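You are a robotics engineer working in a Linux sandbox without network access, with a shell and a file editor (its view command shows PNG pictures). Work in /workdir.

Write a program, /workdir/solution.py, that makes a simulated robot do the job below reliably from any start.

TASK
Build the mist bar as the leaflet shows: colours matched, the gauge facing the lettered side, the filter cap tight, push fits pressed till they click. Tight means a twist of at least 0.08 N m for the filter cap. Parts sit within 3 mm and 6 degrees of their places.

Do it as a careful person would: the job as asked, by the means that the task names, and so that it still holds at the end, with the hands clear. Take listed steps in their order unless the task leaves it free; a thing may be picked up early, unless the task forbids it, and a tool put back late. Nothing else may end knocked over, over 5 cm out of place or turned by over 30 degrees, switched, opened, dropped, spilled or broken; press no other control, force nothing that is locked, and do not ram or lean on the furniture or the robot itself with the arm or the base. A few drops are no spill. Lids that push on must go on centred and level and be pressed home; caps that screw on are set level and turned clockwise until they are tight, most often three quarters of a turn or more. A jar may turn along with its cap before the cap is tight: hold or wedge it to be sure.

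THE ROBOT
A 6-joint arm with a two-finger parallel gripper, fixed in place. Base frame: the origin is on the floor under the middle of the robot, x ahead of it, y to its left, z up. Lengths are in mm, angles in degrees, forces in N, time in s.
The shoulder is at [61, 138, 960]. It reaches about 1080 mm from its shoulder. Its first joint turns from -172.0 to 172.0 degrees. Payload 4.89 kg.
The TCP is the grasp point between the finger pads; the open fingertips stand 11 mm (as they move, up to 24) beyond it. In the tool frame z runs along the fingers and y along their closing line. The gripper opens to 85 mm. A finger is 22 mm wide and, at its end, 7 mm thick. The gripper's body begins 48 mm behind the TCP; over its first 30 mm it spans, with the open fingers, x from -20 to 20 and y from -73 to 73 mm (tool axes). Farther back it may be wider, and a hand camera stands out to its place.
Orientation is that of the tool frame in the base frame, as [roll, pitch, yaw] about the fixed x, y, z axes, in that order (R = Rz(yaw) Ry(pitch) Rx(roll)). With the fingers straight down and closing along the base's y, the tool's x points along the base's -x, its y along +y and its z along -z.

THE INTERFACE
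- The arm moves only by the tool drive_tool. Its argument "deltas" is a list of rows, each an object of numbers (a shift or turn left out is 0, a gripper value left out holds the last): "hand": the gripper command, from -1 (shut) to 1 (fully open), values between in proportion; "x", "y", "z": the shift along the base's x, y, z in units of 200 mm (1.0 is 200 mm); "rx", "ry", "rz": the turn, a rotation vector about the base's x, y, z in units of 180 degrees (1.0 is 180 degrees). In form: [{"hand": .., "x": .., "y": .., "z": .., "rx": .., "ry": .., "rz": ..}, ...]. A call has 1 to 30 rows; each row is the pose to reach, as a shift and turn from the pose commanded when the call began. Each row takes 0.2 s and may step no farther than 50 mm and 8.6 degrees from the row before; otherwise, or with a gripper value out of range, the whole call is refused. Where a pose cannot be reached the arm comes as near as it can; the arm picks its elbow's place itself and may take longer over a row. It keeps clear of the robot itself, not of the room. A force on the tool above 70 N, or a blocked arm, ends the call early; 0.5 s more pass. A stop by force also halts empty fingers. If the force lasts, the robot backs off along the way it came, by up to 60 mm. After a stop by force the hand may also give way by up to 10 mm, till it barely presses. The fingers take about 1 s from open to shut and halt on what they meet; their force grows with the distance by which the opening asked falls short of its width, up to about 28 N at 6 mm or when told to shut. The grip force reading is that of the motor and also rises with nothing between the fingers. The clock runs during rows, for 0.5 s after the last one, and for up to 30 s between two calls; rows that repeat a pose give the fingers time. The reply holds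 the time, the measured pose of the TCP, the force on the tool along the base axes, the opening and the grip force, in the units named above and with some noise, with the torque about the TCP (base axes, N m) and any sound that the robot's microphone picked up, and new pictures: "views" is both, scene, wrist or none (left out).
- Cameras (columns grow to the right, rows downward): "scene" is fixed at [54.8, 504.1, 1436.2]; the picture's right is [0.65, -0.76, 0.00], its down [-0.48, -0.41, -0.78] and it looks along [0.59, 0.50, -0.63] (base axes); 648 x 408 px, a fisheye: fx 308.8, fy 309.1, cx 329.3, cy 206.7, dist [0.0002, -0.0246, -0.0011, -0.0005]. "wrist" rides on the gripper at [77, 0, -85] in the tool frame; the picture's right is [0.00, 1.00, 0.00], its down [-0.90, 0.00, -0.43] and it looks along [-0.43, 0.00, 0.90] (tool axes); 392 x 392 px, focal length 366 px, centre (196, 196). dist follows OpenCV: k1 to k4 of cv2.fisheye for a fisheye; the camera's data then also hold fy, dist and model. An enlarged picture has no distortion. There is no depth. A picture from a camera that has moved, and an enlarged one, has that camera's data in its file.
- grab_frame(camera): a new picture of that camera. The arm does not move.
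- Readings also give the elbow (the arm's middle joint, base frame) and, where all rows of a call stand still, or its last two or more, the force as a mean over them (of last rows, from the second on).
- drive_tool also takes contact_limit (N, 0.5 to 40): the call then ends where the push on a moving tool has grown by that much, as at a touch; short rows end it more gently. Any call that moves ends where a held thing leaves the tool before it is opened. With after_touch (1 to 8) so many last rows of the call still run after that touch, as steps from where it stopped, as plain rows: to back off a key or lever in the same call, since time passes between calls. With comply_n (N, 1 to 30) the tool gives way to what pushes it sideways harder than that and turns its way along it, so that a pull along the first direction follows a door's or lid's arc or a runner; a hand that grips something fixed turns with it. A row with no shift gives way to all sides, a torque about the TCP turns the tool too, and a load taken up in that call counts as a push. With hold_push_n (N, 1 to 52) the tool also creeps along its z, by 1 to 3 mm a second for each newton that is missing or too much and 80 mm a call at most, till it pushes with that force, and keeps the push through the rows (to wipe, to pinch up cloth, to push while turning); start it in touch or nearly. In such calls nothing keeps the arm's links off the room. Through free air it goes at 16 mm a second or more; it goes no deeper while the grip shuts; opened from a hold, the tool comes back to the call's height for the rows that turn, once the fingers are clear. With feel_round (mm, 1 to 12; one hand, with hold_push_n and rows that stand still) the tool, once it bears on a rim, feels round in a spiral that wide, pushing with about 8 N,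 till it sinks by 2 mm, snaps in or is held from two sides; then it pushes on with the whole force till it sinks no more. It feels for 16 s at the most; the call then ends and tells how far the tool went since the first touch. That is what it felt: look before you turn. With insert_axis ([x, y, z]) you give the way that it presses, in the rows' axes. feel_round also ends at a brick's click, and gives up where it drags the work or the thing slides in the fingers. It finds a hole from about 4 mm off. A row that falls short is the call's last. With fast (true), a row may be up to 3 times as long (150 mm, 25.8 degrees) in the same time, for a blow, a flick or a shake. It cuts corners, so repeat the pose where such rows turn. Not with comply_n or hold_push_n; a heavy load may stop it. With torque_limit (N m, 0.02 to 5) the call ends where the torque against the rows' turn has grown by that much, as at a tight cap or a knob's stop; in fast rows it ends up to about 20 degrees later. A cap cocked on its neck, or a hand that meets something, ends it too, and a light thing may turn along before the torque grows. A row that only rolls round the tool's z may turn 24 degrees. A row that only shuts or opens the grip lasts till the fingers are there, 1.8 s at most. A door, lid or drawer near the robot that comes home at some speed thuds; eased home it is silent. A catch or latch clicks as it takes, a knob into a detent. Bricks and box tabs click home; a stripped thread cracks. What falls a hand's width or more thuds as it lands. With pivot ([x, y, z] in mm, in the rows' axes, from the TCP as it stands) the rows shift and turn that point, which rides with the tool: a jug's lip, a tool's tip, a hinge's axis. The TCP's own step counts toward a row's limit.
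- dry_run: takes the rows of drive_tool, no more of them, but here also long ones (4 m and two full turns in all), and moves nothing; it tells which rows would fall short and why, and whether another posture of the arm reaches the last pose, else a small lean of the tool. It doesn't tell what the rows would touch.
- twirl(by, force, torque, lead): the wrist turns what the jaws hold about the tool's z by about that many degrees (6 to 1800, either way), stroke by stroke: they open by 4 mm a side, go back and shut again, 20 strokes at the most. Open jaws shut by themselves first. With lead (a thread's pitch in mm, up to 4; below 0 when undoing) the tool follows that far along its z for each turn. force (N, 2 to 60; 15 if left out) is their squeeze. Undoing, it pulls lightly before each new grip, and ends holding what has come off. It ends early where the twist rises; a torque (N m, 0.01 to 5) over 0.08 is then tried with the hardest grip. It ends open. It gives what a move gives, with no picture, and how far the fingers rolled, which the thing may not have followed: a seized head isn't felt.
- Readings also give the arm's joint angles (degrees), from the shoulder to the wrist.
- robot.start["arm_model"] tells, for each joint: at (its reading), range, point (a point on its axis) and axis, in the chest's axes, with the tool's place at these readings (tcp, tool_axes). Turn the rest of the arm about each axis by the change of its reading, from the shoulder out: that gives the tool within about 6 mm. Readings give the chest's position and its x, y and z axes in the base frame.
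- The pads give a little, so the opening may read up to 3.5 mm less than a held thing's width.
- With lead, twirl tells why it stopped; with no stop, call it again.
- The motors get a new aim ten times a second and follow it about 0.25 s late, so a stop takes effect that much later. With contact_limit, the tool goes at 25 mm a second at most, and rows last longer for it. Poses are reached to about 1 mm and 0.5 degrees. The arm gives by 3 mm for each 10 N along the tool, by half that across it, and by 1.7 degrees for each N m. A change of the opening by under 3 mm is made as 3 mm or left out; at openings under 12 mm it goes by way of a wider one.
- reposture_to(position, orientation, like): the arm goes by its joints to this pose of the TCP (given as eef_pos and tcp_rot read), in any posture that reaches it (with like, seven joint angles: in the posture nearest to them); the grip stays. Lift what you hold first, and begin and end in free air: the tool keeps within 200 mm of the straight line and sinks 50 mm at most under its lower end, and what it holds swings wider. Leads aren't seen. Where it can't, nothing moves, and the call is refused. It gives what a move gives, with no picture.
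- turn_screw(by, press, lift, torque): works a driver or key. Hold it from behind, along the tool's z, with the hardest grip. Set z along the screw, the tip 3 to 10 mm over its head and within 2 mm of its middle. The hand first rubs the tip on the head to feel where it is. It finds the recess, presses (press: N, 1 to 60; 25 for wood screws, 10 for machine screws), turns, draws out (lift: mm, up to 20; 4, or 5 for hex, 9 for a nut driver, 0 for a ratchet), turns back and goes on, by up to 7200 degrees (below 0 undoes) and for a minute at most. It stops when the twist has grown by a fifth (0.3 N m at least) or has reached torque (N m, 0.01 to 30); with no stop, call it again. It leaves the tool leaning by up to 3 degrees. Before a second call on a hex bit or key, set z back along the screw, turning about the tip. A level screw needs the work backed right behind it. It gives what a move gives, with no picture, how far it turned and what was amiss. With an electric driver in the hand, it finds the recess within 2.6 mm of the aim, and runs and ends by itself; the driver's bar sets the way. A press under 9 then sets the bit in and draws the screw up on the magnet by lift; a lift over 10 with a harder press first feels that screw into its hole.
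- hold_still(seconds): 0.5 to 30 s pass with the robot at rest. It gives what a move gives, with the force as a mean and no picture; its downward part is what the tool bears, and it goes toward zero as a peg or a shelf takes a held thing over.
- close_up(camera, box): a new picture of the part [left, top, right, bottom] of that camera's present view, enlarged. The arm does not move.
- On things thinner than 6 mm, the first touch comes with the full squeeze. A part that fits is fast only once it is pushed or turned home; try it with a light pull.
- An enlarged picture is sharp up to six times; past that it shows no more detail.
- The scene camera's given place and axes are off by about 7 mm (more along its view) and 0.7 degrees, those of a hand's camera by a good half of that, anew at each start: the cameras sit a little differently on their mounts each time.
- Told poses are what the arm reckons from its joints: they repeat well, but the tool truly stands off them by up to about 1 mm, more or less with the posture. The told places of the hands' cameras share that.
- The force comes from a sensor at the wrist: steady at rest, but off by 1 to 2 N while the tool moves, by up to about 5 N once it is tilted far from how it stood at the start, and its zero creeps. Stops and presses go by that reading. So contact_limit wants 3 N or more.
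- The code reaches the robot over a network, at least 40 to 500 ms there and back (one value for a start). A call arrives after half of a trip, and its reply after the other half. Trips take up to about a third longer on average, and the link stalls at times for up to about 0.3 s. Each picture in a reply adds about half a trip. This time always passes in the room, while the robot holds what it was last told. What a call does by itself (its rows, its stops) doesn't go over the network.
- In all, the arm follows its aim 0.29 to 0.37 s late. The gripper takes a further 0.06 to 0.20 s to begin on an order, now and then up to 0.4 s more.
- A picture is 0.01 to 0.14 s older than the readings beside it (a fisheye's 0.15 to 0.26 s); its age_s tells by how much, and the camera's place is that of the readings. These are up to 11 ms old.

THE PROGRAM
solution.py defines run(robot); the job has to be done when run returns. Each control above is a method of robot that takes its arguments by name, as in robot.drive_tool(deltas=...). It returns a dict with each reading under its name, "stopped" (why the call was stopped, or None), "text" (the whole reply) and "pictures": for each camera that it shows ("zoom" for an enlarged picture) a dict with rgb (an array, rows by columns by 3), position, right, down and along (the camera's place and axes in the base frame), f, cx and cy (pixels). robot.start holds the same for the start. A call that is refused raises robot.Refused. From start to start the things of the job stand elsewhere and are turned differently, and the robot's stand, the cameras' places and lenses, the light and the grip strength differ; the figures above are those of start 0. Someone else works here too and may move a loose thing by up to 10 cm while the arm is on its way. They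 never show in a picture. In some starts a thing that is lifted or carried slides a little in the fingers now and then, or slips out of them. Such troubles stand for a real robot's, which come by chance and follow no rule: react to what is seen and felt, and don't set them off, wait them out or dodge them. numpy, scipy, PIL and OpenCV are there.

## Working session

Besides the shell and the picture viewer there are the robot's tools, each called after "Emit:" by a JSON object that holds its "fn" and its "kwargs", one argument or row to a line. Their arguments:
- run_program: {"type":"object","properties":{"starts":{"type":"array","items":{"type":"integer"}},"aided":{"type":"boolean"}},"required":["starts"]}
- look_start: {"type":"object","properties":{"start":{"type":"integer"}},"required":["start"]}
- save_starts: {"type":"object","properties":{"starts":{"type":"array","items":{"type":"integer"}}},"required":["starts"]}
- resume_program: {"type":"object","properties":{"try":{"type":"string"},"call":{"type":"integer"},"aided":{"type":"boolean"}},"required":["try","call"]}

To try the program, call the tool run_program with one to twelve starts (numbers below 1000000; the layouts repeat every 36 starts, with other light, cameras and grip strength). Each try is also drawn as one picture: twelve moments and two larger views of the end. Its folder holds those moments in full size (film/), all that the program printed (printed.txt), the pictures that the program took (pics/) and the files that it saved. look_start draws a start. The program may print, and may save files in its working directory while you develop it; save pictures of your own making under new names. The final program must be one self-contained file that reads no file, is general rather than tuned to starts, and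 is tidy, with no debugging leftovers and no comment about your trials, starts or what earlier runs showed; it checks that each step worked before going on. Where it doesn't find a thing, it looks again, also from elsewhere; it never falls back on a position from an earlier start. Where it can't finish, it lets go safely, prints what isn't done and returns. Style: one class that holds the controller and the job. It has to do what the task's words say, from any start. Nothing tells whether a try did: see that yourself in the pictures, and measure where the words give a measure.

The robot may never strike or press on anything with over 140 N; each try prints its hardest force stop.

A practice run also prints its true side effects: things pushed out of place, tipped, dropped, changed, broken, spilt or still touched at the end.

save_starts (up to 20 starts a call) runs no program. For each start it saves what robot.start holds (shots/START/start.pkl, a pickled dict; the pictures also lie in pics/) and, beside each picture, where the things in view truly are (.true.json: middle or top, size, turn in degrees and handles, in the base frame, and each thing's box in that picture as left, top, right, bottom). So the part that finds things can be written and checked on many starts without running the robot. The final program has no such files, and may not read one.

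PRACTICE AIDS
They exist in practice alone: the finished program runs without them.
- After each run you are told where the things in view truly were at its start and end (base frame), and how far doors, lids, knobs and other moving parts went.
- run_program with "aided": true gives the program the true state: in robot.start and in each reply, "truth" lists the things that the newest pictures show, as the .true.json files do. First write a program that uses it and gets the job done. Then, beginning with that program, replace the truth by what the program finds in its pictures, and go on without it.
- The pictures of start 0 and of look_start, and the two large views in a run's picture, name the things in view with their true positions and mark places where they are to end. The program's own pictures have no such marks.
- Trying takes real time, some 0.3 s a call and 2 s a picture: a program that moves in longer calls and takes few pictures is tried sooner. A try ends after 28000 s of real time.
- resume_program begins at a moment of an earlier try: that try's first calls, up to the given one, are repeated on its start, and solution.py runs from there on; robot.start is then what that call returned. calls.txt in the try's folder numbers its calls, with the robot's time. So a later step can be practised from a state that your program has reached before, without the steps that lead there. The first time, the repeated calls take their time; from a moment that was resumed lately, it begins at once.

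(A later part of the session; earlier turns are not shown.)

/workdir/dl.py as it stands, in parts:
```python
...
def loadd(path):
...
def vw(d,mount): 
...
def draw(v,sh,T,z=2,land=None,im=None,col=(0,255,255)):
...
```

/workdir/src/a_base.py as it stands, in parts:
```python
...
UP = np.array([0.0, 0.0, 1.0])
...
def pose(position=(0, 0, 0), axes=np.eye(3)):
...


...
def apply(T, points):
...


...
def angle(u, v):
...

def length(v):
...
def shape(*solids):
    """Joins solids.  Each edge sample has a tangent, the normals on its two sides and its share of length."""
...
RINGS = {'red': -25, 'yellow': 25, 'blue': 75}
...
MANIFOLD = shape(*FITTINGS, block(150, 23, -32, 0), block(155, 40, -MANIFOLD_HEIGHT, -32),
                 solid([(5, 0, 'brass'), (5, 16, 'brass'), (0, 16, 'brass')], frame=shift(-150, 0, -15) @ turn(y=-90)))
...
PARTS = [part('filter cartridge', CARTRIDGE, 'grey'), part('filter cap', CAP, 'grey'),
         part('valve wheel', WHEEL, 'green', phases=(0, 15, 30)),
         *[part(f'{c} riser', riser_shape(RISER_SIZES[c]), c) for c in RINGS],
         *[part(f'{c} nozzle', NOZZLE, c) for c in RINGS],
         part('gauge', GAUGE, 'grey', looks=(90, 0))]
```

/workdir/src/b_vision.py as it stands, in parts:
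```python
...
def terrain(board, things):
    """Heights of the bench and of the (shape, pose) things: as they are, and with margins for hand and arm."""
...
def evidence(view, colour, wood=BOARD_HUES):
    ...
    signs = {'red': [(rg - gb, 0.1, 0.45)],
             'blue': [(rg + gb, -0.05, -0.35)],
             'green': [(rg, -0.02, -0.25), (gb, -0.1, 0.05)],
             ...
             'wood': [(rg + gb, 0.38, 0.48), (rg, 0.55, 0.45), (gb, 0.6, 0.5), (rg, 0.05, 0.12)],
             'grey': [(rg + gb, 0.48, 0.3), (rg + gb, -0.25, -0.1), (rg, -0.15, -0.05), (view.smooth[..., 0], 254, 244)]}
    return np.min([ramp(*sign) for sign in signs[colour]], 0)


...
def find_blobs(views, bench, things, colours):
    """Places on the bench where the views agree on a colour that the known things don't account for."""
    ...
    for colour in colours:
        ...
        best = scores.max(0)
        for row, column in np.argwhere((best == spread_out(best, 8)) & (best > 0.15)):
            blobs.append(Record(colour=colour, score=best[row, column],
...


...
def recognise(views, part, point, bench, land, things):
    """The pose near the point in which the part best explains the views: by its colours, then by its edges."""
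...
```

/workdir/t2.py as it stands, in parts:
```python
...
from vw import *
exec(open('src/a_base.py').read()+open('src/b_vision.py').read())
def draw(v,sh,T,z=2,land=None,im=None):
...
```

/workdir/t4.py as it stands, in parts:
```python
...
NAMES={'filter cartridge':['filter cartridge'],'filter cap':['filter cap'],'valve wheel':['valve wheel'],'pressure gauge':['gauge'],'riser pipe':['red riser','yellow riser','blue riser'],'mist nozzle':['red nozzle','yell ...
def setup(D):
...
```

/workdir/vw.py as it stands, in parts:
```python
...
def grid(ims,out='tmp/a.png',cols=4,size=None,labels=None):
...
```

View /workdir/tmp/a.png

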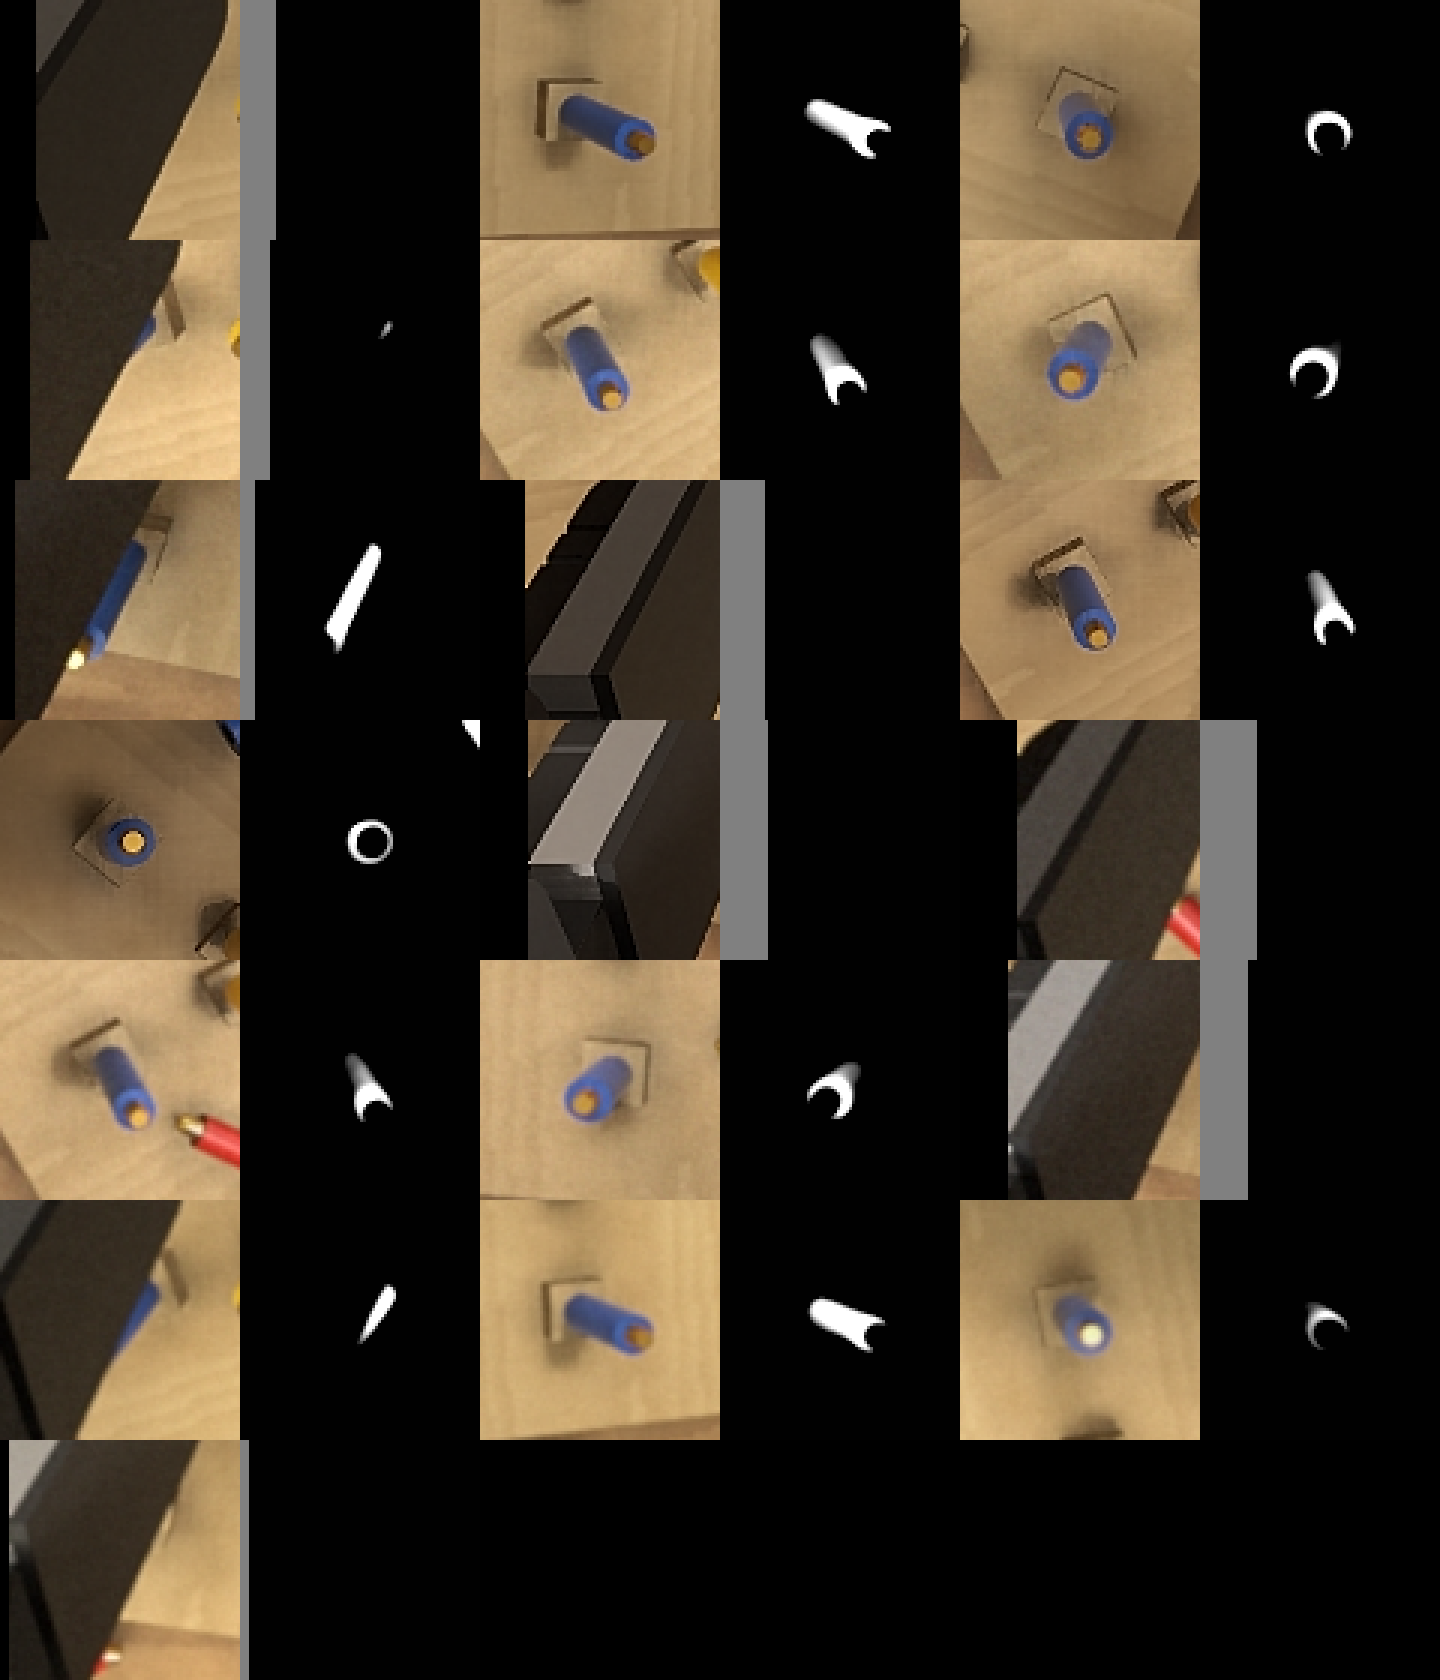

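```bash
cd /workdir; python - <<'E'
s=open('src/b_vision.py').read()
s=s.replace("'blue': [(rg + gb, -0.05, -0.35)]","'blue': [(rg + gb, 0.08, -0.22)]")
s=s.replace("(rg + gb, -0.25, -0.1), (rg, -0.15, -0.05)","(rg + gb, -0.2, -0.02), (rg, -0.15, -0.05)")
s=s.replace("(best > 0.15)","(best > -0.1)")
open('src/b_vision.py','w').write(s)
E
python t4.py
cat > t6.py <<'E'
exec(open('/workdir/t4.py').read().split("if __name__")[0])
from multiprocessing import Pool
cv2.setNumThreads(1)
BY={p.name:p for p in PARTS}
def one(path):
    D=loadd(path); V,bench=setup(D); things=[(MANIFOLD,D['manifold'])]; land=terrain(D['board'],things)
    B=find_blobs(V,bench,things,['grey','green','red','yellow','blue'])
    groups={}
    for d in D['shots']:
        if isinstance(d['tag'],tuple) and d['tag'][1]['name'] in NAMES: groups.setdefault(str(d['tag'][1]),[]).append(d)
    out=[];ims=[];res=[]
    for g in groups.values():
        t=g[0]['tag'][1]; P=np.array(t['centre']); views=[vw(d,D['mount']) for d in g]
        near=[b for b in B if length((b.point-P)[:2])<15]
        if t['name'] in('riser pipe','mist nozzle'): near=[b for b in near if b.colour in RINGS]
        if not near: out.append('%s NO BLOB'%t['name']); continue
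        b=near[0]; t0=time.time()
        R=sorted([(recognise(views,p,b.point,bench,land,things),p) for p in PARTS if p.colour==b.colour],key=lambda r:-r[0].merit)
        f,p=R[0]; c=apply(f.pose,p.shape.centre); tilt=angle(f.pose[:3,2],UP)
        bad=p.name not in NAMES[t['name']] or length(c-P)>2 or abs(tilt-t['tilt'])>5
        out.append('%s %-16s err %s tilt %3d/%3d q%.2f cov%.2f m%d | %s %.1fs'%('!!' if bad else '  ',p.name,(c-P).round(1),tilt,t['tilt'],f.quality,f.cover,f.merit,' '.join('%s q%.2f c%.2f m%d'%(q.name[-6:],r.quality,r.cover,r.merit) for r,q in R[1:]),time.time()-t0))
        res.append((p.name,f.pose,t))
        if bad: ims+=[draw(v,p.shape,f.pose,1,land) for v in views]
    return D['start'],out,ims,res
if __name__=='__main__':
    paths=sorted(glob.glob('runs/01[23]_*/data.pkl')); paths=paths[:int(sys.argv[1])]
    ims=[];RES={}
    for st,out,im,res in Pool(2).imap(one,paths):
        print(st); print('\n'.join(o for o in out if len(sys.argv)>2 or not o.startswith('  '))); ims+=im; RES[st]=res
    pickle.dump(RES,open('tmp/res.pkl','wb'))
    if ims: grid(ims[:24],cols=6,size=300)
E
OMP_NUM_THREADS=1 python t6.py 4 v
```

```text
21 20.3s gre:0.93/9 gre:0.87/1 blu:0.85/4 yel:0.84/1 red:0.82/1 red:0.80/1 gre:0.72/0 gre:0.62/9 yel:0.53/3 yel:0.41/18 blu:0.26/1 yel:0.03/20 yel:0.02/8 gre:0.01![452 -34] gre:0.01![466 -46] gre:0.01![ 148 -244] gre:0.00![ 196 -246] gre:0.00![  12 -254] gre:0.00![ 254 -250] gre:0.00![ 110 -250] gre:0.00![ -56 -258] gre:0.00![-108 -262] yel:0.00![-468   32] gre:0.00![ -28 -260] gre:0.00![-460 -252] gre:0.00![-458 -100] yel:0.00![452 274] gre:0.00![-520 -290] gre:0.00![-518 -290] gre:0.00![-516 -290] gre:0.00![-514 -290] gre:0.00![-512 -290] gre:0.00![-510 -290] gre:0.00![-508 -290] gre:0.00![-506 -290] gre:0.00![-504 -290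] gre:0.00![-502 -290] gre:0.00![-500 -290] gre:0.00![-498 -290] gre:0.00![-496 -290] gre:0.00![-494 -290] gre:0.00![-492 -290] gre:0.00![-490 -290] gre:0.00![-488 -290] gre:0.00![-486 -290] gre:0.00![-484 -290] gre:0.00![-482 -290] gre:0.00![-480 -290] gre:0.00![-478 -290] gre:0.00![-476 -290] gre:0.00![-474 -290] gre:0.00![-472 -290] gre:0.00![-470 -290] gre:0.00![-468 -290] gre:0.00![-466 -290] gre:0.00![-464 -290] gre:0.00![-462 -290] gre:0.00![-460 -290] gre:0.00![-458 -290] gre:0.00![-456 -290] gre:0.00![-454 -290] gre:0.00![-452 -290] gre:0.00![-450 -290] gre:0.00![-448 -290] gre:0.00![-446 -290] gre:0.00![-444 -290] gre:0.00![-442 -290] gre:0.00![-440 -290] gre:0.00![-438 -290] gre:0.00![-436 -290] gre:0.00![-434 -290] gre:0.00![-432 -290] gre:0.00![-430 -290] gre:0.00![-428 -290] gre:0.00![-426 -290] gre:0.00![-424 -290] gre:0.00![-422 -290] gre:0.00![-420 -290] gre:0.00![-418 -290] gre:0.00![-416 -290] gre:0.00![-414 -290] gre:0.00![-412 -290] gre:0.00![-410 -290] gre:0.00![-408 -290] gre:0.00![-406 -290] gre:0.00![-404 -290] gre:0.00![-402 -290] gre:0.00![-400 -290] gre:0.00![-398 -290] gre:0.00![-396 -290] gre:0.00![-394 -290] gre:0.00![-392 -290] gre:0.00![-390 -290] gre:0.00![-388 -290] gre:0.00![-386 -290] gre:0.00![-384 -290] gre:0.00![-382 -290] gre:0.00![-380 -290] gre:0.00![-378 -290] gre:0.00![-376 -290] gre:0.00![-374 -290] gre:0.00![-372 -290] gre:0.00![-370 -290] gre:0.00![-368 -290] gre:0.00![-366 -290] gre:0.00![-364 -290] gre:0.00![-362 -290] gre:0.00![-360 -290] gre:0.00![-358 -290] gre:0.00![-356 -290] gre:0.00![-354 -290] gre:0.00![-352 -290] gre:0.00![-350 -290] gre:0.00![-348 -290] gre:0.00![-346 -290] gre:0.00![-344 -290] gre:0.00![-342 -290] gre:0.00![-340 -290] gre:0.00![-338 -290] gre:0.00![-336 -290] gre:0.00![-334 -290] gre:0.00![-332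 -290] gre:0.00![-330 -290] gre:0.00![-328 -290] gre:0.00![-326 -290] gre:0.00![-324 -290] gre:0.00![-322 -290] gre:0.00![-320 -290] gre:0.00![-318 -290] gre:0.00![-316 -290] gre:0.00![-314 -290] gre:0.00![-312 -290] gre:0.00![-310 -290] gre:0.00![-308 -290] gre:0.00![-306 -290] gre:0.00![-304 -290] gre:0.00![-302 -290] gre:0.00![-300 -290] gre:0.00![-298 -290] gre:0.00![-296 -290] gre:0.00![-294 -290] gre:0.00![-292 -290] gre:0.00![-290 -290] gre:0.00![-288 -290] gre:0.00![-286 -290] gre:0.00![-284 -290] gre:0.00![-282 -290] gre:0.00![-280 -290] gre:0.00![-278 -290] gre:0.00![-276 -290] gre:0.00![-274 -290] gre:0.00![-272 -290] gre:0.00![-270 -290] gre:0.00![-268 -290] gre:0.00![-266 -290] gre:0.00![-264 -290] gre:0.00![-262 -290] gre:0.00![-260 -290] gre:0.00![-258 -290] gre:0.00![-256 -290] gre:0.00![-254 -290] gre:0.00![-252 -290] gre:0.00![-250 -290] gre:0.00![-248 -290] gre:0.00![-246 -290] gre:0.00![-244 -290] gre:0.00![-242 -290] gre:0.00![-240 -290] gre:0.00![-238 -290] gre:0.00![-236 -290] gre:0.00![-234 -290] gre:0.00![-232 -290] gre:0.00![-230 -290] gre:0.00![-228 -290] gre:0.00![-226 -290] gre:0.00![-224 -290] gre:0.00![-222 -290] gre:0.00![-220 -290] gre:0.00![-218 -290] gre:0.00![-216 -290] gre:0.00![-214 -290] gre:0.00![-212 -290] gre:0.00![-210 -290] gre:0.00![-208 -290] gre:0.00![-206 -290] gre:0.00![-204 -290] gre:0.00![-202 -290] gre:0.00![-200 -290] gre:0.00![-198 -290] gre:0.00![-196 -290] gre:0.00![-194 -290] gre:0.00![-192 -290] gre:0.00![-190 -290] gre:0.00![-188 -290] gre:0.00![-186 -290] gre:0.00![-184 -290] gre:0.00![-182 -290] gre:0.00![-180 -290] gre:0.00![-178 -290] gre:0.00![-176 -290] gre:0.00![-174 -290] gre:0.00![-172 -290] gre:0.00![-170 -290] gre:0.00![-168 -290] gre:0.00![-166 -290] gre:0.00![-164 -290] gre:0.00![-162 -290] gre:0.00![-160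 -290] gre:0.00![-158 -290] gre:0.00![-156 -290] gre:0.00![-154 -290] gre:0.00![-152 -290] gre:0.00![-150 -290] gre:0.00![-148 -290] gre:0.00![-146 -290] gre:0.00![-144 -290] gre:0.00![-142 -290] gre:0.00![-140 -290] gre:0.00![-138 -290] gre:0.00![-136 -290] gre:0.00![-134 -290] gre:0.00![-132 -290] gre:0.00![-130 -290] gre:0.00![-128 -290] gre:0.00![-126 -290] gre:0.00![-124 -290] gre:0.00![-122 -290] gre:0.00![-120 -290] gre:0.00![-118 -290] gre:0.00![-116 -290] gre:0.00![-114 -290] gre:0.00![-112 -290] gre:0.00![-110 -290] gre:0.00![-108 -290] gre:0.00![-106 -290] gre:0.00![-104 -290] gre:0.00![-102 -290] gre:0.00![-100 -290] gre:0.00![ -98 -290] gre:0.00![ -96 -290] gre:0.00![ -94 -290] gre:0.00![ -92 -290] gre:0.00![ -90 -290] gre:0.00![ -88 -290] gre:0.00![ -86 -290] gre:0.00![ -84 -290] gre:0.00![ -82 -290] gre:0.00![ -80 -290] gre:0.00![ -78 -290] gre:0.00![ -76 -290] gre:0.00![ -74 -290] gre:0.00![ -72 -290] gre:0.00![ -70 -290] gre:0.00![ -68 -290] gre:0.00![ -66 -290] gre:0.00![ -64 -290] gre:0.00![ -62 -290] gre:0.00![ -60 -290] gre:0.00![ -58 -290] gre:0.00![ -56 -290] gre:0.00![ -54 -290] gre:0.00![ -52 -290] gre:0.00![ -50 -290] gre:0.00![ -48 -290] gre:0.00![ -46 -290] gre:0.00![ -44 -290] gre:0.00![ -42 -290] gre:0.00![ -40 -290] gre:0.00![ -38 -290] gre:0.00![ -36 -290] gre:0.00![ -34 -290] gre:0.00![ -32 -290] gre:0.00![ -30 -290] gre:0.00![ -28 -290] gre:0.00![ -26 -290] gre:0.00![ -24 -290] gre:0.00![ -22 -290] gre:0.00![ -20 -290] gre:0.00![ -18 -290] gre:0.00![ -16 -290] gre:0.00![ -14 -290] gre:0.00![ -12 -290] gre:0.00![ -10 -290] gre:0.00![  -8 -290] gre:0.00![  -6 -290] gre:0.00![  -4 -290] gre:0.00![  -2 -290] gre:0.00![   0 -290] gre:0.00![   2 -290] gre:0.00![   4 -290] gre:0.00![   6 -290] gre:0.00![   8 -290] gre:0.00![  10 -290] gre:0.00![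  12 -290] gre:0.00![  14 -290] gre:0.00![  16 -290] gre:0.00![  18 -290] gre:0.00![  20 -290] gre:0.00![  22 -290] gre:0.00![  24 -290] gre:0.00![  26 -290] gre:0.00![  28 -290] gre:0.00![  30 -290] gre:0.00![  32 -290] gre:0.00![  34 -290] gre:0.00![  36 -290] gre:0.00![  38 -290] gre:0.00![  40 -290] gre:0.00![  42 -290] gre:0.00![  44 -290] gre:0.00![  46 -290] gre:0.00![  48 -290] gre:0.00![  50 -290] gre:0.00![  52 -290] gre:0.00![  54 -290] gre:0.00![  56 -290] gre:0.00![  58 -290] gre:0.00![  60 -290] gre:0.00![  62 -290] gre:0.00![  64 -290] gre:0.00![  66 -290] gre:0.00![  68 -290] gre:0.00![  70 -290] gre:0.00![  72 -290] gre:0.00![  74 -290] gre:0.00![  76 -290] gre:0.00![  78 -290] gre:0.00![  80 -290] gre:0.00![  82 -290] gre:0.00![  84 -290] gre:0.00![  86 -290] gre:0.00![  88 -290] gre:0.00![  90 -290] gre:0.00![  92 -290] gre:0.00![  94 -290] gre:0.00![  96 -290] gre:0.00![  98 -290] gre:0.00![ 100 -290] gre:0.00![ 102 -290] gre:0.00![ 104 -290] gre:0.00![ 106 -290] gre:0.00![ 108 -290] gre:0.00![ 110 -290] gre:0.00![ 112 -290] gre:0.00![ 114 -290] gre:0.00![ 116 -290] gre:0.00![ 118 -290] gre:0.00![ 120 -290] gre:0.00![ 122 -290] gre:0.00![ 124 -290] gre:0.00![ 126 -290] gre:0.00![ 128 -290] gre:0.00![ 130 -290] gre:0.00![ 132 -290] gre:0.00![ 134 -290] gre:0.00![ 136 -290] gre:0.00![ 138 -290] gre:0.00![ 140 -290] gre:0.00![ 142 -290] gre:0.00![ 144 -290] gre:0.00![ 146 -290] gre:0.00![ 148 -290] gre:0.00![ 150 -290] gre:0.00![ 152 -290] gre:0.00![ 154 -290] gre:0.00![ 156 -290] gre:0.00![ 158 -290] gre:0.00![ 160 -290] gre:0.00![ 162 -290] gre:0.00![ 164 -290] gre:0.00![ 166 -290] gre:0.00![ 168 -290] gre:0.00![ 170 -290] gre:0.00![ 172 -290] gre:0.00![ 174 -290] gre:0.00![ 176 -290] gre:0.00![ 178 -290] gre:0.00![ 180 -290] gre:0.00![ 182 -290] gre:0.00![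 184 -290] gre:0.00![ 186 -290] gre:0.00![ 188 -290] gre:0.00![ 190 -290] gre:0.00![ 192 -290] gre:0.00![ 194 -290] gre:0.00![ 196 -290] gre:0.00![ 198 -290] gre:0.00![ 200 -290] gre:0.00![ 202 -290] gre:0.00![ 204 -290] gre:0.00![ 206 -290] gre:0.00![ 208 -290] gre:0.00![ 210 -290] gre:0.00![ 212 -290] gre:0.00![ 214 -290] gre:0.00![ 216 -290] gre:0.00![ 218 -290] gre:0.00![ 220 -290] gre:0.00![ 222 -290] gre:0.00![ 224 -290] gre:0.00![ 226 -290] gre:0.00![ 228 -290] gre:0.00![ 230 -290] gre:0.00![ 232 -290] gre:0.00![ 234 -290] gre:0.00![ 236 -290] gre:0.00![ 238 -290] gre:0.00![ 240 -290] gre:0.00![ 242 -290] gre:0.00![ 244 -290] gre:0.00![ 246 -290] gre:0.00![ 248 -290] gre:0.00![ 250 -290] gre:0.00![ 252 -290] gre:0.00![ 254 -290] gre:0.00![ 256 -290] gre:0.00![ 258 -290] gre:0.00![ 260 -290] gre:0.00![ 262 -290] gre:0.00![ 264 -290] gre:0.00![ 266 -290] gre:0.00![ 268 -290] gre:0.00![ 270 -290] gre:0.00![ 272 -290] gre:0.00![ 274 -290] gre:0.00![ 276 -290] gre:0.00![ 278 -290] gre:0.00![ 280 -290] gre:0.00![ 282 -290] gre:0.00![ 284 -290] gre:0.00![ 286 -290] gre:0.00![ 288 -290] gre:0.00![ 290 -290] gre:0.00![ 292 -290] gre:0.00![ 294 -290] gre:0.00![ 296 -290] gre:0.00![ 298 -290] gre:0.00![ 300 -290] gre:0.00![ 302 -290] gre:0.00![ 304 -290] gre:0.00![ 306 -290] gre:0.00![ 308 -290] gre:0.00![ 310 -290] gre:0.00![ 312 -290] gre:0.00![ 314 -290] gre:0.00![ 316 -290] gre:0.00![ 318 -290] gre:0.00![ 320 -290] gre:0.00![ 322 -290] gre:0.00![ 324 -290] gre:0.00![ 326 -290] gre:0.00![ 328 -290] gre:0.00![ 330 -290] gre:0.00![ 332 -290] gre:0.00![ 334 -290] gre:0.00![ 336 -290] gre:0.00![ 338 -290] gre:0.00![ 340 -290] gre:0.00![ 342 -290] gre:0.00![ 344 -290] gre:0.00![ 346 -290] gre:0.00![ 348 -290] gre:0.00![ 350 -290] gre:0.00![ 352 -290] gre:0.00![ 354 -290] gre:0.00![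 356 -290] gre:0.00![ 358 -290] gre:0.00![ 360 -290] gre:0.00![ 362 -290] gre:0.00![ 364 -290] gre:0.00![ 366 -290] gre:0.00![ 368 -290] gre:0.00![ 370 -290] gre:0.00![ 372 -290] gre:0.00![ 374 -290] gre:0.00![ 376 -290] gre:0.00![ 378 -290] gre:0.00![ 380 -290] gre:0.00![ 382 -290] gre:0.00![ 384 -290] gre:0.00![ 386 -290] gre:0.00![ 388 -290] gre:0.00![ 390 -290] gre:0.00![ 392 -290] gre:0.00![ 394 -290] gre:0.00![ 396 -290] gre:0.00![ 398 -290] gre:0.00![ 400 -290] gre:0.00![ 402 -290] gre:0.00![ 404 -290] gre:0.00![ 406 -290] gre:0.00![ 408 -290] gre:0.00![ 410 -290] gre:0.00![ 412 -290] gre:0.00![ 414 -290] gre:0.00![ 416 -290] gre:0.00![ 418 -290] gre:0.00![ 420 -290] gre:0.00![ 422 -290] gre:0.00![ 424 -290] gre:0.00![ 426 -290] gre:0.00![ 428 -290] gre:0.00![ 430 -290] gre:0.00![ 432 -290] gre:0.00![ 434 -290] gre:0.00![ 436 -290] gre:0.00![ 438 -290] gre:0.00![ 440 -290] gre:0.00![ 442 -290] gre:0.00![ 444 -290] gre:0.00![ 446 -290] gre:0.00![ 448 -290] gre:0.00![ 450 -290] gre:0.00![ 452 -290] gre:0.00![ 454 -290] gre:0.00![ 456 -290] gre:0.00![ 458 -290] gre:0.00![ 460 -290] gre:0.00![ 462 -290] gre:0.00![ 464 -290] gre:0.00![ 466 -290] gre:0.00![ 468 -290] gre:0.00![ 470 -290] gre:0.00![ 472 -290] gre:0.00![ 474 -290] gre:0.00![ 476 -290] gre:0.00![ 478 -290] gre:0.00![ 480 -290] gre:0.00![ 482 -290] gre:0.00![ 484 -290] gre:0.00![ 486 -290] gre:0.00![ 488 -290] gre:0.00![ 490 -290] gre:0.00![ 492 -290] gre:0.00![ 494 -290] gre:0.00![ 496 -290] gre:0.00![ 498 -290] gre:0.00![ 500 -290] gre:0.00![ 502 -290] gre:0.00![ 504 -290] gre:0.00![ 506 -290] gre:0.00![ 508 -290] gre:0.00![ 510 -290] gre:0.00![ 512 -290] gre:0.00![ 514 -290] gre:0.00![ 516 -290] gre:0.00![ 518 -290] gre:0.00![ 520 -290] gre:0.00![-520 -288] gre:0.00![-518 -288] gre:0.00![-516 -288] gre:0.00![-514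 -288] gre:0.00![-512 -288] gre:0.00![-510 -288] gre:0.00![-508 -288] gre:0.00![-506 -288] gre:0.00![-504 -288] gre:0.00![-502 -288] gre:0.00![-500 -288] gre:0.00![-498 -288] gre:0.00![-496 -288] gre:0.00![-494 -288] gre:0.00![-492 -288] gre:0.00![-490 -288] gre:0.00![-488 -288] gre:0.00![-486 -288] gre:0.00![-484 -288] gre:0.00![-482 -288] gre:0.00![-480 -288] gre:0.00![-478 -288] gre:0.00![-476 -288] gre:0.00![-474 -288] gre:0.00![-472 -288] gre:0.00![-470 -288] gre:0.00![-468 -288] gre:0.00![-466 -288] gre:0.00![-464 -288] gre:0.00![-462 -288] gre:0.00![-460 -288] gre:0.00![-458 -288] gre:0.00![-456 -288] gre:0.00![-454 -288] gre:0.00![-452 -288] gre:0.00![-450 -288] gre:0.00![-448 -288] gre:0.00![-446 -288] gre:0.00![-444 -288] gre:0.00![-442 -288] gre:0.00![-440 -288] gre:0.00![-438 -288] gre:0.00![-436 -288] gre:0.00![-434 -288] gre:0.00![-432 -288] gre:0.00![-430 -288] gre:0.00![-428 -288] gre:0.00![-426 -288] gre:0.00![-424 -288] gre:0.00![-422 -288] gre:0.00![-420 -288] gre:0.00![-418 -288] gre:0.00![-416 -288] gre:0.00![-414 -288] gre:0.00![-412 -288] gre:0.00![-410 -288] gre:0.00![-408 -288] gre:0.00![-406 -288] gre:0.00![-404 -288] gre:0.00![-402 -288] gre:0.00![-400 -288] gre:0.00![-398 -288] gre:0.00![-396 -288] gre:0.00![-394 -288] gre:0.00![-392 -288] gre:0.00![-390 -288] gre:0.00![-388 -288] gre:0.00![-386 -288] gre:0.00![-384 -288] gre:0.00![-382 -288] gre:0.00![-380 -288] gre:0.00![-378 -288] gre:0.00![-376 -288] gre:0.00![-374 -288] gre:0.00![-372 -288] gre:0.00![-370 -288] gre:0.00![-368 -288] gre:0.00![-366 -288] gre:0.00![-364 -288] gre:0.00![-362 -288] gre:0.00![-360 -288] gre:0.00![-358 -288] gre:0.00![-356 -288] gre:0.00![-354 -288] gre:0.00![-352 -288] gre:0.00![-350 -288] gre:0.00![-348 -288] gre:0.00![-346 -288] gre:0.00![-344 -288] gre:0.00![-342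 -288] gre:0.00![-340 -288] gre:0.00![-338 -288] gre:0.00![-336 -288] gre:0.00![-334 -288] gre:0.00![-332 -288] gre:0.00![-330 -288] gre:0.00![-328 -288] gre:0.00![-326 -288] gre:0.00![-324 -288] gre:0.00![-322 -288] gre:0.00![-320 -288] gre:0.00![-318 -288] gre:0.00![-316 -288] gre:0.00![-314 -288] gre:0.00![-312 -288] gre:0.00![-310 -288] gre:0.00![-308 -288] gre:0.00![-306 -288] gre:0.00![-304 -288] gre:0.00![-302 -288] gre:0.00![-300 -288] gre:0.00![-298 -288] gre:0.00![-296 -288] gre:0.00![-294 -288] gre:0.00![-292 -288] gre:0.00![-290 -288] gre:0.00![-288 -288] gre:0.00![-286 -288] gre:0.00![-284 -288] gre:0.00![-282 -288] gre:0.00![-280 -288] gre:0.00![-278 -288] gre:0.00![-276 -288] gre:0.00![-274 -288] gre:0.00![-272 -288] gre:0.00![-270 -288] gre:0.00![-268 -288] gre:0.00![-266 -288] gre:0.00![-264 -288] gre:0.00![-262 -288] gre:0.00![-260 -288] gre:0.00![-258 -288] gre:0.00![-256 -288] gre:0.00![-254 -288] gre:0.00![-252 -288] gre:0.00![-250 -288] gre:0.00![-248 -288] gre:0.00![-246 -288] gre:0.00![-244 -288] gre:0.00![-242 -288] gre:0.00![-240 -288] gre:0.00![-238 -288] gre:0.00![-236 -288] gre:0.00![-234 -288] gre:0.00![-232 -288] gre:0.00![-230 -288] gre:0.00![-228 -288] gre:0.00![-226 -288] gre:0.00![-224 -288] gre:0.00![-222 -288] gre:0.00![-220 -288] gre:0.00![-218 -288] gre:0.00![-216 -288] gre:0.00![-214 -288] gre:0.00![-212 -288] gre:0.00![-210 -288] gre:0.00![-208 -288] gre:0.00![-206 -288] gre:0.00![-204 -288] gre:0.00![-202 -288] gre:0.00![-200 -288] gre:0.00![-198 -288] gre:0.00![-196 -288] gre:0.00![-194 -288] gre:0.00![-192 -288] gre:0.00![-190 -288] gre:0.00![-188 -288] gre:0.00![-186 -288] gre:0.00![-184 -288] gre:0.00![-182 -288] gre:0.00![-180 -288] gre:0.00![-178 -288] gre:0...
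< truncated lines 1-13 >
...blu:0.00![492 288] blu:0.00![494 288] blu:0.00![496 288] blu:0.00![498 288] blu:0.00![500 288] blu:0.00![502 288] blu:0.00![504 288] blu:0.00![506 288] blu:0.00![508 288] blu:0.00![510 288] blu:0.00![512 288] blu:0.00![514 288] blu:0.00![516 288] blu:0.00![518 288] blu:0.00![520 288] blu:0.00![-520  290] blu:0.00![-518  290] blu:0.00![-516  290] blu:0.00![-514  290] blu:0.00![-512  290] blu:0.00![-510  290] blu:0.00![-508  290] blu:0.00![-506  290] blu:0.00![-504  290] blu:0.00![-502  290] blu:0.00![-500  290] blu:0.00![-498  290] blu:0.00![-496  290] blu:0.00![-494  290] blu:0.00![-492  290] blu:0.00![-490  290] blu:0.00![-488  290] blu:0.00![-486  290] blu:0.00![-484  290] blu:0.00![-482  290] blu:0.00![-480  290] blu:0.00![-478  290] blu:0.00![-476  290] blu:0.00![-474  290] blu:0.00![-472  290] blu:0.00![-470  290] blu:0.00![-468  290] blu:0.00![-466  290] blu:0.00![-464  290] blu:0.00![-462  290] blu:0.00![-460  290] blu:0.00![-458  290] blu:0.00![-456  290] blu:0.00![-454  290] blu:0.00![-452  290] blu:0.00![-450  290] blu:0.00![-448  290] blu:0.00![-446  290] blu:0.00![-444  290] blu:0.00![-442  290] blu:0.00![-440  290] blu:0.00![-438  290] blu:0.00![-436  290] blu:0.00![-434  290] blu:0.00![-432  290] blu:0.00![-430  290] blu:0.00![-428  290] blu:0.00![-426  290] blu:0.00![-424  290] blu:0.00![-422  290] blu:0.00![-420  290] blu:0.00![-418  290] blu:0.00![-416  290] blu:0.00![-414  290] blu:0.00![-412  290] blu:0.00![-410  290] blu:0.00![-408  290] blu:0.00![-406  290] blu:0.00![-404  290] blu:0.00![-402  290] blu:0.00![-400  290] blu:0.00![-398  290] blu:0.00![-396  290] blu:0.00![-394  290] blu:0.00![-392  290] blu:0.00![-390  290] blu:0.00![-388  290] blu:0.00![-386  290] blu:0.00![-384  290] blu:0.00![-382  290] blu:0.00![-380  290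] blu:0.00![-378  290] blu:0.00![-376  290] blu:0.00![-374  290] blu:0.00![-372  290] blu:0.00![-370  290] blu:0.00![-368  290] blu:0.00![-366  290] blu:0.00![-364  290] blu:0.00![-362  290] blu:0.00![-360  290] blu:0.00![-358  290] blu:0.00![-356  290] blu:0.00![-354  290] blu:0.00![-352  290] blu:0.00![-350  290] blu:0.00![-348  290] blu:0.00![-346  290] blu:0.00![-344  290] blu:0.00![-342  290] blu:0.00![-340  290] blu:0.00![-338  290] blu:0.00![-336  290] blu:0.00![-334  290] blu:0.00![-332  290] blu:0.00![-330  290] blu:0.00![-328  290] blu:0.00![-326  290] blu:0.00![-324  290] blu:0.00![-322  290] blu:0.00![-320  290] blu:0.00![-318  290] blu:0.00![-316  290] blu:0.00![-314  290] blu:0.00![-312  290] blu:0.00![-310  290] blu:0.00![-308  290] blu:0.00![-306  290] blu:0.00![-304  290] blu:0.00![-302  290] blu:0.00![-300  290] blu:0.00![-298  290] blu:0.00![-296  290] blu:0.00![-294  290] blu:0.00![-292  290] blu:0.00![-290  290] blu:0.00![-288  290] blu:0.00![-286  290] blu:0.00![-284  290] blu:0.00![-282  290] blu:0.00![-280  290] blu:0.00![-278  290] blu:0.00![-276  290] blu:0.00![-274  290] blu:0.00![-272  290] blu:0.00![-270  290] blu:0.00![-268  290] blu:0.00![-266  290] blu:0.00![-264  290] blu:0.00![-262  290] blu:0.00![-260  290] blu:0.00![-258  290] blu:0.00![-256  290] blu:0.00![-254  290] blu:0.00![-252  290] blu:0.00![-250  290] blu:0.00![-248  290] blu:0.00![-246  290] blu:0.00![-244  290] blu:0.00![-242  290] blu:0.00![-240  290] blu:0.00![-238  290] blu:0.00![-236  290] blu:0.00![-234  290] blu:0.00![-232  290] blu:0.00![-230  290] blu:0.00![-228  290] blu:0.00![-226  290] blu:0.00![-224  290] blu:0.00![-222  290] blu:0.00![-220  290] blu:0.00![-218  290] blu:0.00![-216  290] blu:0.00![-214  290] blu:0.00![-212  290] blu:0.00![-210  290] blu:0.00![-208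  290] blu:0.00![-206  290] blu:0.00![-204  290] blu:0.00![-202  290] blu:0.00![-200  290] blu:0.00![-198  290] blu:0.00![-196  290] blu:0.00![-194  290] blu:0.00![-192  290] blu:0.00![-190  290] blu:0.00![-188  290] blu:0.00![-186  290] blu:0.00![-184  290] blu:0.00![-182  290] blu:0.00![-180  290] blu:0.00![-178  290] blu:0.00![-176  290] blu:0.00![-174  290] blu:0.00![-172  290] blu:0.00![-170  290] blu:0.00![-168  290] blu:0.00![-166  290] blu:0.00![-164  290] blu:0.00![-162  290] blu:0.00![-160  290] blu:0.00![-158  290] blu:0.00![-156  290] blu:0.00![-154  290] blu:0.00![-152  290] blu:0.00![-150  290] blu:0.00![-148  290] blu:0.00![-146  290] blu:0.00![-144  290] blu:0.00![-142  290] blu:0.00![-140  290] blu:0.00![-138  290] blu:0.00![-136  290] blu:0.00![-134  290] blu:0.00![-132  290] blu:0.00![-130  290] blu:0.00![-128  290] blu:0.00![-126  290] blu:0.00![-124  290] blu:0.00![-122  290] blu:0.00![-120  290] blu:0.00![-118  290] blu:0.00![-116  290] blu:0.00![-114  290] blu:0.00![-112  290] blu:0.00![-110  290] blu:0.00![-108  290] blu:0.00![-106  290] blu:0.00![-104  290] blu:0.00![-102  290] blu:0.00![-100  290] blu:0.00![-98 290] blu:0.00![-96 290] blu:0.00![-94 290] blu:0.00![-92 290] blu:0.00![-90 290] blu:0.00![-88 290] blu:0.00![-86 290] blu:0.00![-84 290] blu:0.00![-82 290] blu:0.00![-80 290] blu:0.00![-78 290] blu:0.00![-76 290] blu:0.00![-74 290] blu:0.00![-72 290] blu:0.00![-70 290] blu:0.00![-68 290] blu:0.00![-66 290] blu:0.00![-64 290] blu:0.00![-62 290] blu:0.00![-60 290] blu:0.00![-58 290] blu:0.00![-56 290] blu:0.00![-54 290] blu:0.00![-52 290] blu:0.00![-50 290] blu:0.00![-48 290] blu:0.00![-46 290] blu:0.00![-44 290] blu:0.00![-42 290] blu:0.00![-40 290] blu:0.00![-38 290] blu:0.00![-36 290] blu:0.00![-34 290] blu:0.00![-32 290] blu:0.00![-30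 290] blu:0.00![-28 290] blu:0.00![-26 290] blu:0.00![-24 290] blu:0.00![-22 290] blu:0.00![-20 290] blu:0.00![-18 290] blu:0.00![-16 290] blu:0.00![-14 290] blu:0.00![-12 290] blu:0.00![-10 290] blu:0.00![ -8 290] blu:0.00![ -6 290] blu:0.00![ -4 290] blu:0.00![ -2 290] blu:0.00![  0 290] blu:0.00![  2 290] blu:0.00![  4 290] blu:0.00![  6 290] blu:0.00![  8 290] blu:0.00![ 10 290] blu:0.00![ 12 290] blu:0.00![ 14 290] blu:0.00![ 16 290] blu:0.00![ 18 290] blu:0.00![ 20 290] blu:0.00![ 22 290] blu:0.00![ 24 290] blu:0.00![ 26 290] blu:0.00![ 28 290] blu:0.00![ 30 290] blu:0.00![ 32 290] blu:0.00![ 34 290] blu:0.00![ 36 290] blu:0.00![ 38 290] blu:0.00![ 40 290] blu:0.00![ 42 290] blu:0.00![ 44 290] blu:0.00![ 46 290] blu:0.00![ 48 290] blu:0.00![ 50 290] blu:0.00![ 52 290] blu:0.00![ 54 290] blu:0.00![ 56 290] blu:0.00![ 58 290] blu:0.00![ 60 290] blu:0.00![ 62 290] blu:0.00![ 64 290] blu:0.00![ 66 290] blu:0.00![ 68 290] blu:0.00![ 70 290] blu:0.00![ 72 290] blu:0.00![ 74 290] blu:0.00![ 76 290] blu:0.00![ 78 290] blu:0.00![ 80 290] blu:0.00![ 82 290] blu:0.00![ 84 290] blu:0.00![ 86 290] blu:0.00![ 88 290] blu:0.00![ 90 290] blu:0.00![ 92 290] blu:0.00![ 94 290] blu:0.00![ 96 290] blu:0.00![ 98 290] blu:0.00![100 290] blu:0.00![102 290] blu:0.00![104 290] blu:0.00![106 290] blu:0.00![108 290] blu:0.00![110 290] blu:0.00![112 290] blu:0.00![114 290] blu:0.00![116 290] blu:0.00![118 290] blu:0.00![120 290] blu:0.00![122 290] blu:0.00![124 290] blu:0.00![126 290] blu:0.00![128 290] blu:0.00![130 290] blu:0.00![132 290] blu:0.00![134 290] blu:0.00![136 290] blu:0.00![138 290] blu:0.00![140 290] blu:0.00![142 290] blu:0.00![144 290] blu:0.00![146 290] blu:0.00![148 290] blu:0.00![150 290] blu:0.00![152 290] blu:0.00![154 290] blu:0.00![156 290] blu:0.00![158 290] blu:0.00![160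 290] blu:0.00![162 290] blu:0.00![164 290] blu:0.00![166 290] blu:0.00![168 290] blu:0.00![170 290] blu:0.00![172 290] blu:0.00![174 290] blu:0.00![176 290] blu:0.00![178 290] blu:0.00![180 290] blu:0.00![182 290] blu:0.00![184 290] blu:0.00![186 290] blu:0.00![188 290] blu:0.00![190 290] blu:0.00![192 290] blu:0.00![194 290] blu:0.00![196 290] blu:0.00![198 290] blu:0.00![200 290] blu:0.00![202 290] blu:0.00![204 290] blu:0.00![206 290] blu:0.00![208 290] blu:0.00![210 290] blu:0.00![212 290] blu:0.00![214 290] blu:0.00![216 290] blu:0.00![218 290] blu:0.00![220 290] blu:0.00![222 290] blu:0.00![224 290] blu:0.00![226 290] blu:0.00![228 290] blu:0.00![230 290] blu:0.00![232 290] blu:0.00![234 290] blu:0.00![236 290] blu:0.00![238 290] blu:0.00![240 290] blu:0.00![242 290] blu:0.00![244 290] blu:0.00![246 290] blu:0.00![248 290] blu:0.00![250 290] blu:0.00![252 290] blu:0.00![254 290] blu:0.00![256 290] blu:0.00![258 290] blu:0.00![260 290] blu:0.00![262 290] blu:0.00![264 290] blu:0.00![266 290] blu:0.00![268 290] blu:0.00![270 290] blu:0.00![272 290] blu:0.00![274 290] blu:0.00![276 290] blu:0.00![278 290] blu:0.00![280 290] blu:0.00![282 290] blu:0.00![284 290] blu:0.00![286 290] blu:0.00![288 290] blu:0.00![290 290] blu:0.00![292 290] blu:0.00![294 290] blu:0.00![296 290] blu:0.00![298 290] blu:0.00![300 290] blu:0.00![302 290] blu:0.00![304 290] blu:0.00![306 290] blu:0.00![308 290] blu:0.00![310 290] blu:0.00![312 290] blu:0.00![314 290] blu:0.00![316 290] blu:0.00![318 290] blu:0.00![320 290] blu:0.00![322 290] blu:0.00![324 290] blu:0.00![326 290] blu:0.00![328 290] blu:0.00![330 290] blu:0.00![332 290] blu:0.00![334 290] blu:0.00![336 290] blu:0.00![338 290] blu:0.00![340 290] blu:0.00![342 290] blu:0.00![344 290] blu:0.00![346 290] blu:0.00![348 290] blu:0.00![350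 290] blu:0.00![352 290] blu:0.00![354 290] blu:0.00![356 290] blu:0.00![358 290] blu:0.00![360 290] blu:0.00![362 290] blu:0.00![364 290] blu:0.00![366 290] blu:0.00![368 290] blu:0.00![370 290] blu:0.00![372 290] blu:0.00![374 290] blu:0.00![376 290] blu:0.00![378 290] blu:0.00![380 290] blu:0.00![382 290] blu:0.00![384 290] blu:0.00![386 290] blu:0.00![388 290] blu:0.00![390 290] blu:0.00![392 290] blu:0.00![394 290] blu:0.00![396 290] blu:0.00![398 290] blu:0.00![400 290] blu:0.00![402 290] blu:0.00![404 290] blu:0.00![406 290] blu:0.00![408 290] blu:0.00![410 290] blu:0.00![412 290] blu:0.00![414 290] blu:0.00![416 290] blu:0.00![418 290] blu:0.00![420 290] blu:0.00![422 290] blu:0.00![424 290] blu:0.00![426 290] blu:0.00![428 290] blu:0.00![430 290] blu:0.00![432 290] blu:0.00![434 290] blu:0.00![436 290] blu:0.00![438 290] blu:0.00![440 290] blu:0.00![442 290] blu:0.00![444 290] blu:0.00![446 290] blu:0.00![448 290] blu:0.00![450 290] blu:0.00![452 290] blu:0.00![454 290] blu:0.00![456 290] blu:0.00![458 290] blu:0.00![460 290] blu:0.00![462 290] blu:0.00![464 290] blu:0.00![466 290] blu:0.00![468 290] blu:0.00![470 290] blu:0.00![472 290] blu:0.00![474 290] blu:0.00![476 290] blu:0.00![478 290] blu:0.00![480 290] blu:0.00![482 290] blu:0.00![484 290] blu:0.00![486 290] blu:0.00![488 290] blu:0.00![490 290] blu:0.00![492 290] blu:0.00![494 290] blu:0.00![496 290] blu:0.00![498 290] blu:0.00![500 290] blu:0.00![502 290] blu:0.00![504 290] blu:0.00![506 290] blu:0.00![508 290] blu:0.00![510 290] blu:0.00![512 290] blu:0.00![514 290] blu:0.00![516 290] blu:0.00![518 290] blu:0.00![520 290]
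21
!! filter cartridge err [0.6 0.7 0.2] tilt 179/  0 q0.81 cov0.61 m685 | gauge q0.14 c-0.29 m-238 er cap q0.12 c-0.43 m-424 8.0s
!! valve wheel      err [0.9 1.2 4.6] tilt  24/  0 q0.40 cov0.76 m1581 |  3.0s
   filter cap       err [1.1 0.7 1.2] tilt   0/  0 q0.67 cov0.55 m1848 | gauge q0.17 c0.54 m722 tridge q0.15 c0.89 m614 10.3s
   gauge            err [ 1.3 -0.1 -0.8] tilt  91/ 90 q0.56 cov0.67 m2824 | er cap q0.39 c0.74 m1943 tridge q0.15 c0.96 m752 12.0s
   yellow nozzle    err [0.8 0.5 0.8] tilt  89/ 90 q0.92 cov0.98 m1680 |  riser q0.28 c0.18 m156 4.5s
   red nozzle       err [1.4 0.2 1.1] tilt  90/ 90 q0.81 cov0.86 m1284 |  riser q0.24 c0.50 m294 6.1s
   blue nozzle      err [ 0.7 -0.5  1. ] tilt  88/ 90 q0.82 cov0.76 m1158 |  riser q0.26 c0.05 m42 5.3s
   red riser        err [ 0.7 -0.4  0.2] tilt  90/ 90 q0.86 cov0.79 m1666 | nozzle q0.30 c0.54 m412 5.2s
   yellow riser     err [1.  0.1 0.5] tilt   0/  0 q0.89 cov0.90 m1530 | nozzle q0.30 c0.61 m457 6.3s
   blue riser       err [ 1.  -0.6  0.3] tilt   0/  0 q0.88 cov0.42 m882 | nozzle q0.22 c0.47 m266 6.7s
108
   filter cartridge err [ 0.3 -0.6 -0.5] tilt  89/ 90 q0.85 cov0.99 m2414 | gauge q0.15 c0.26 m82 er cap q0.28 c0.17 m55 9.4s
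   filter cap       err [ 0.3 -0.8 -0.4] tilt  25/ 26 q0.66 cov0.78 m3051 | gauge q0.21 c0.49 m1098 tridge q0.17 c0.94 m829 10.2s
   gauge            err [-0.1 -1.3 -0.7] tilt  91/ 90 q0.63 cov0.70 m3499 | er cap q0.44 c0.75 m2296 tridge q0.13 c0.95 m763 10.1s
   valve wheel      err [ 0.  -0.6  0.6] tilt  89/ 90 q0.87 cov0.79 m2471 |  3.3s
   red nozzle       err [-0.2 -1.2  0.4] tilt  90/ 90 q0.83 cov0.83 m1276 |  riser q0.34 c0.45 m340 4.9s
   red riser        err [ 0.5 -0.8  0.3] tilt  90/ 90 q0.87 cov0.77 m1620 | nozzle q0.24 c0.53 m362 5.4s
   yellow riser     err [ 0.1 -0.8  0.8] tilt   0/  0 q0.89 cov0.88 m1348 | nozzle q0.29 c0.64 m386 4.9s
   blue riser       err [-0.3 -1.2  0.7] tilt   0/  0 q0.88 cov0.31 m556 | nozzle q0.22 c0.41 m205 5.1s
   blue nozzle      err [ 0.5 -0.6 -0.1] tilt  89/ 90 q0.81 cov0.72 m1103 |  riser q0.20 c0.06 m47 4.7s
   yellow nozzle    err [ 0.3 -1.2  0.4] tilt  89/ 90 q0.87 cov0.96 m1558 |  riser q0.26 c0.45 m312 6.7s
109
!! filter cartridge err [-0.2 -0.3 -0.8] tilt 179/  0 q0.84 cov0.58 m541 | gauge q0.13 c-0.35 m-244 er cap q0.11 c-0.51 m-464 12.6s
   filter cap       err [-0.2  0.2  0.2] tilt  24/ 24 q0.67 cov0.72 m2288 | gauge q0.20 c0.83 m1071 tridge q0.21 c0.93 m752 10.1s
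   gauge            err [ 0.   0.4 -1.1] tilt  91/ 90 q0.57 cov0.66 m2864 | er cap q0.45 c0.73 m2140 tridge q0.19 c0.94 m825 10.1s
   valve wheel      err [-0.6  0.3  0.3] tilt   0/  0 q0.71 cov0.76 m2720 |  2.9s
   yellow nozzle    err [-0.1  0.2 -1.5] tilt  89/ 90 q0.79 cov0.96 m1426 |  riser q0.41 c0.32 m304 5.3s
   yellow riser     err [-0.4 -0.4 -0.2] tilt   0/  0 q0.87 cov0.89 m1296 | nozzle q0.33 c0.68 m478 6.2s
   red riser        err [-0.6 -0.2 -0. ] tilt  90/ 90 q0.76 cov0.77 m1525 | nozzle q0.28 c0.56 m403 4.5s
   blue nozzle      err [-0.  -0.7 -1.3] tilt  90/ 90 q0.84 cov0.72 m1122 |  riser q0.24 c0.09 m80 4.7s
   blue riser       err [-0.3 -0.1 -0.6] tilt   0/  0 q0.86 cov0.23 m340 | nozzle q0.26 c0.32 m145 5.2s
   red nozzle       err [-0.3  0.2 -0.9] tilt  89/ 90 q0.83 cov0.85 m1305 |  riser q0.41 c0.90 m590 4.8s
111
   gauge            err [ 0.7 -0.4  0.2] tilt  91/ 90 q0.59 cov0.70 m3080 | er cap q0.26 c0.73 m1494 tridge q0.16 c0.95 m766 9.8s
!! filter cap       err [-0.7 -0.4  4.3] tilt  91/  0 q0.25 cov0.66 m1125 | gauge q0.19 c0.58 m827 tridge q0.18 c0.95 m736 11.2s
   valve wheel      err [ 0.6 -0.   1.8] tilt   0/  0 q0.92 cov0.81 m3537 |  3.0s
   filter cartridge err [ 0.5 -0.6  0.7] tilt   0/  0 q0.87 cov0.79 m1091 | gauge q0.19 c-0.04 m-37 er cap q0.12 c-0.30 m-318 7.9s
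   blue nozzle      err [ 0.7 -0.2  1.6] tilt  89/ 90 q0.74 cov0.83 m1130 |  riser q0.29 c-0.07 m-72 5.0s
   red nozzle       err [ 1.  -0.4  1.7] tilt  89/ 90 q0.79 cov0.78 m1140 |  riser q0.37 c0.69 m497 4.6s
   yellow nozzle    err [ 0.4 -0.5  1.5] tilt  86/ 90 q0.67 cov0.95 m1270 |  riser q0.31 c0.36 m299 4.5s
!! yellow riser     err [1.1 0.2 2. ] tilt   0/  0 q0.87 cov0.88 m1324 | nozzle q0.31 c0.59 m406 4.4s
   red riser        err [1.1 0.1 1.1] tilt  89/ 90 q0.91 cov0.82 m1839 | nozzle q0.28 c0.57 m406 4.9s
!! blue riser       err [ 0.8 -0.6  1.9] tilt   0/  0 q0.91 cov0.34 m633 | nozzle q0.24 c0.45 m242 5.5s
```

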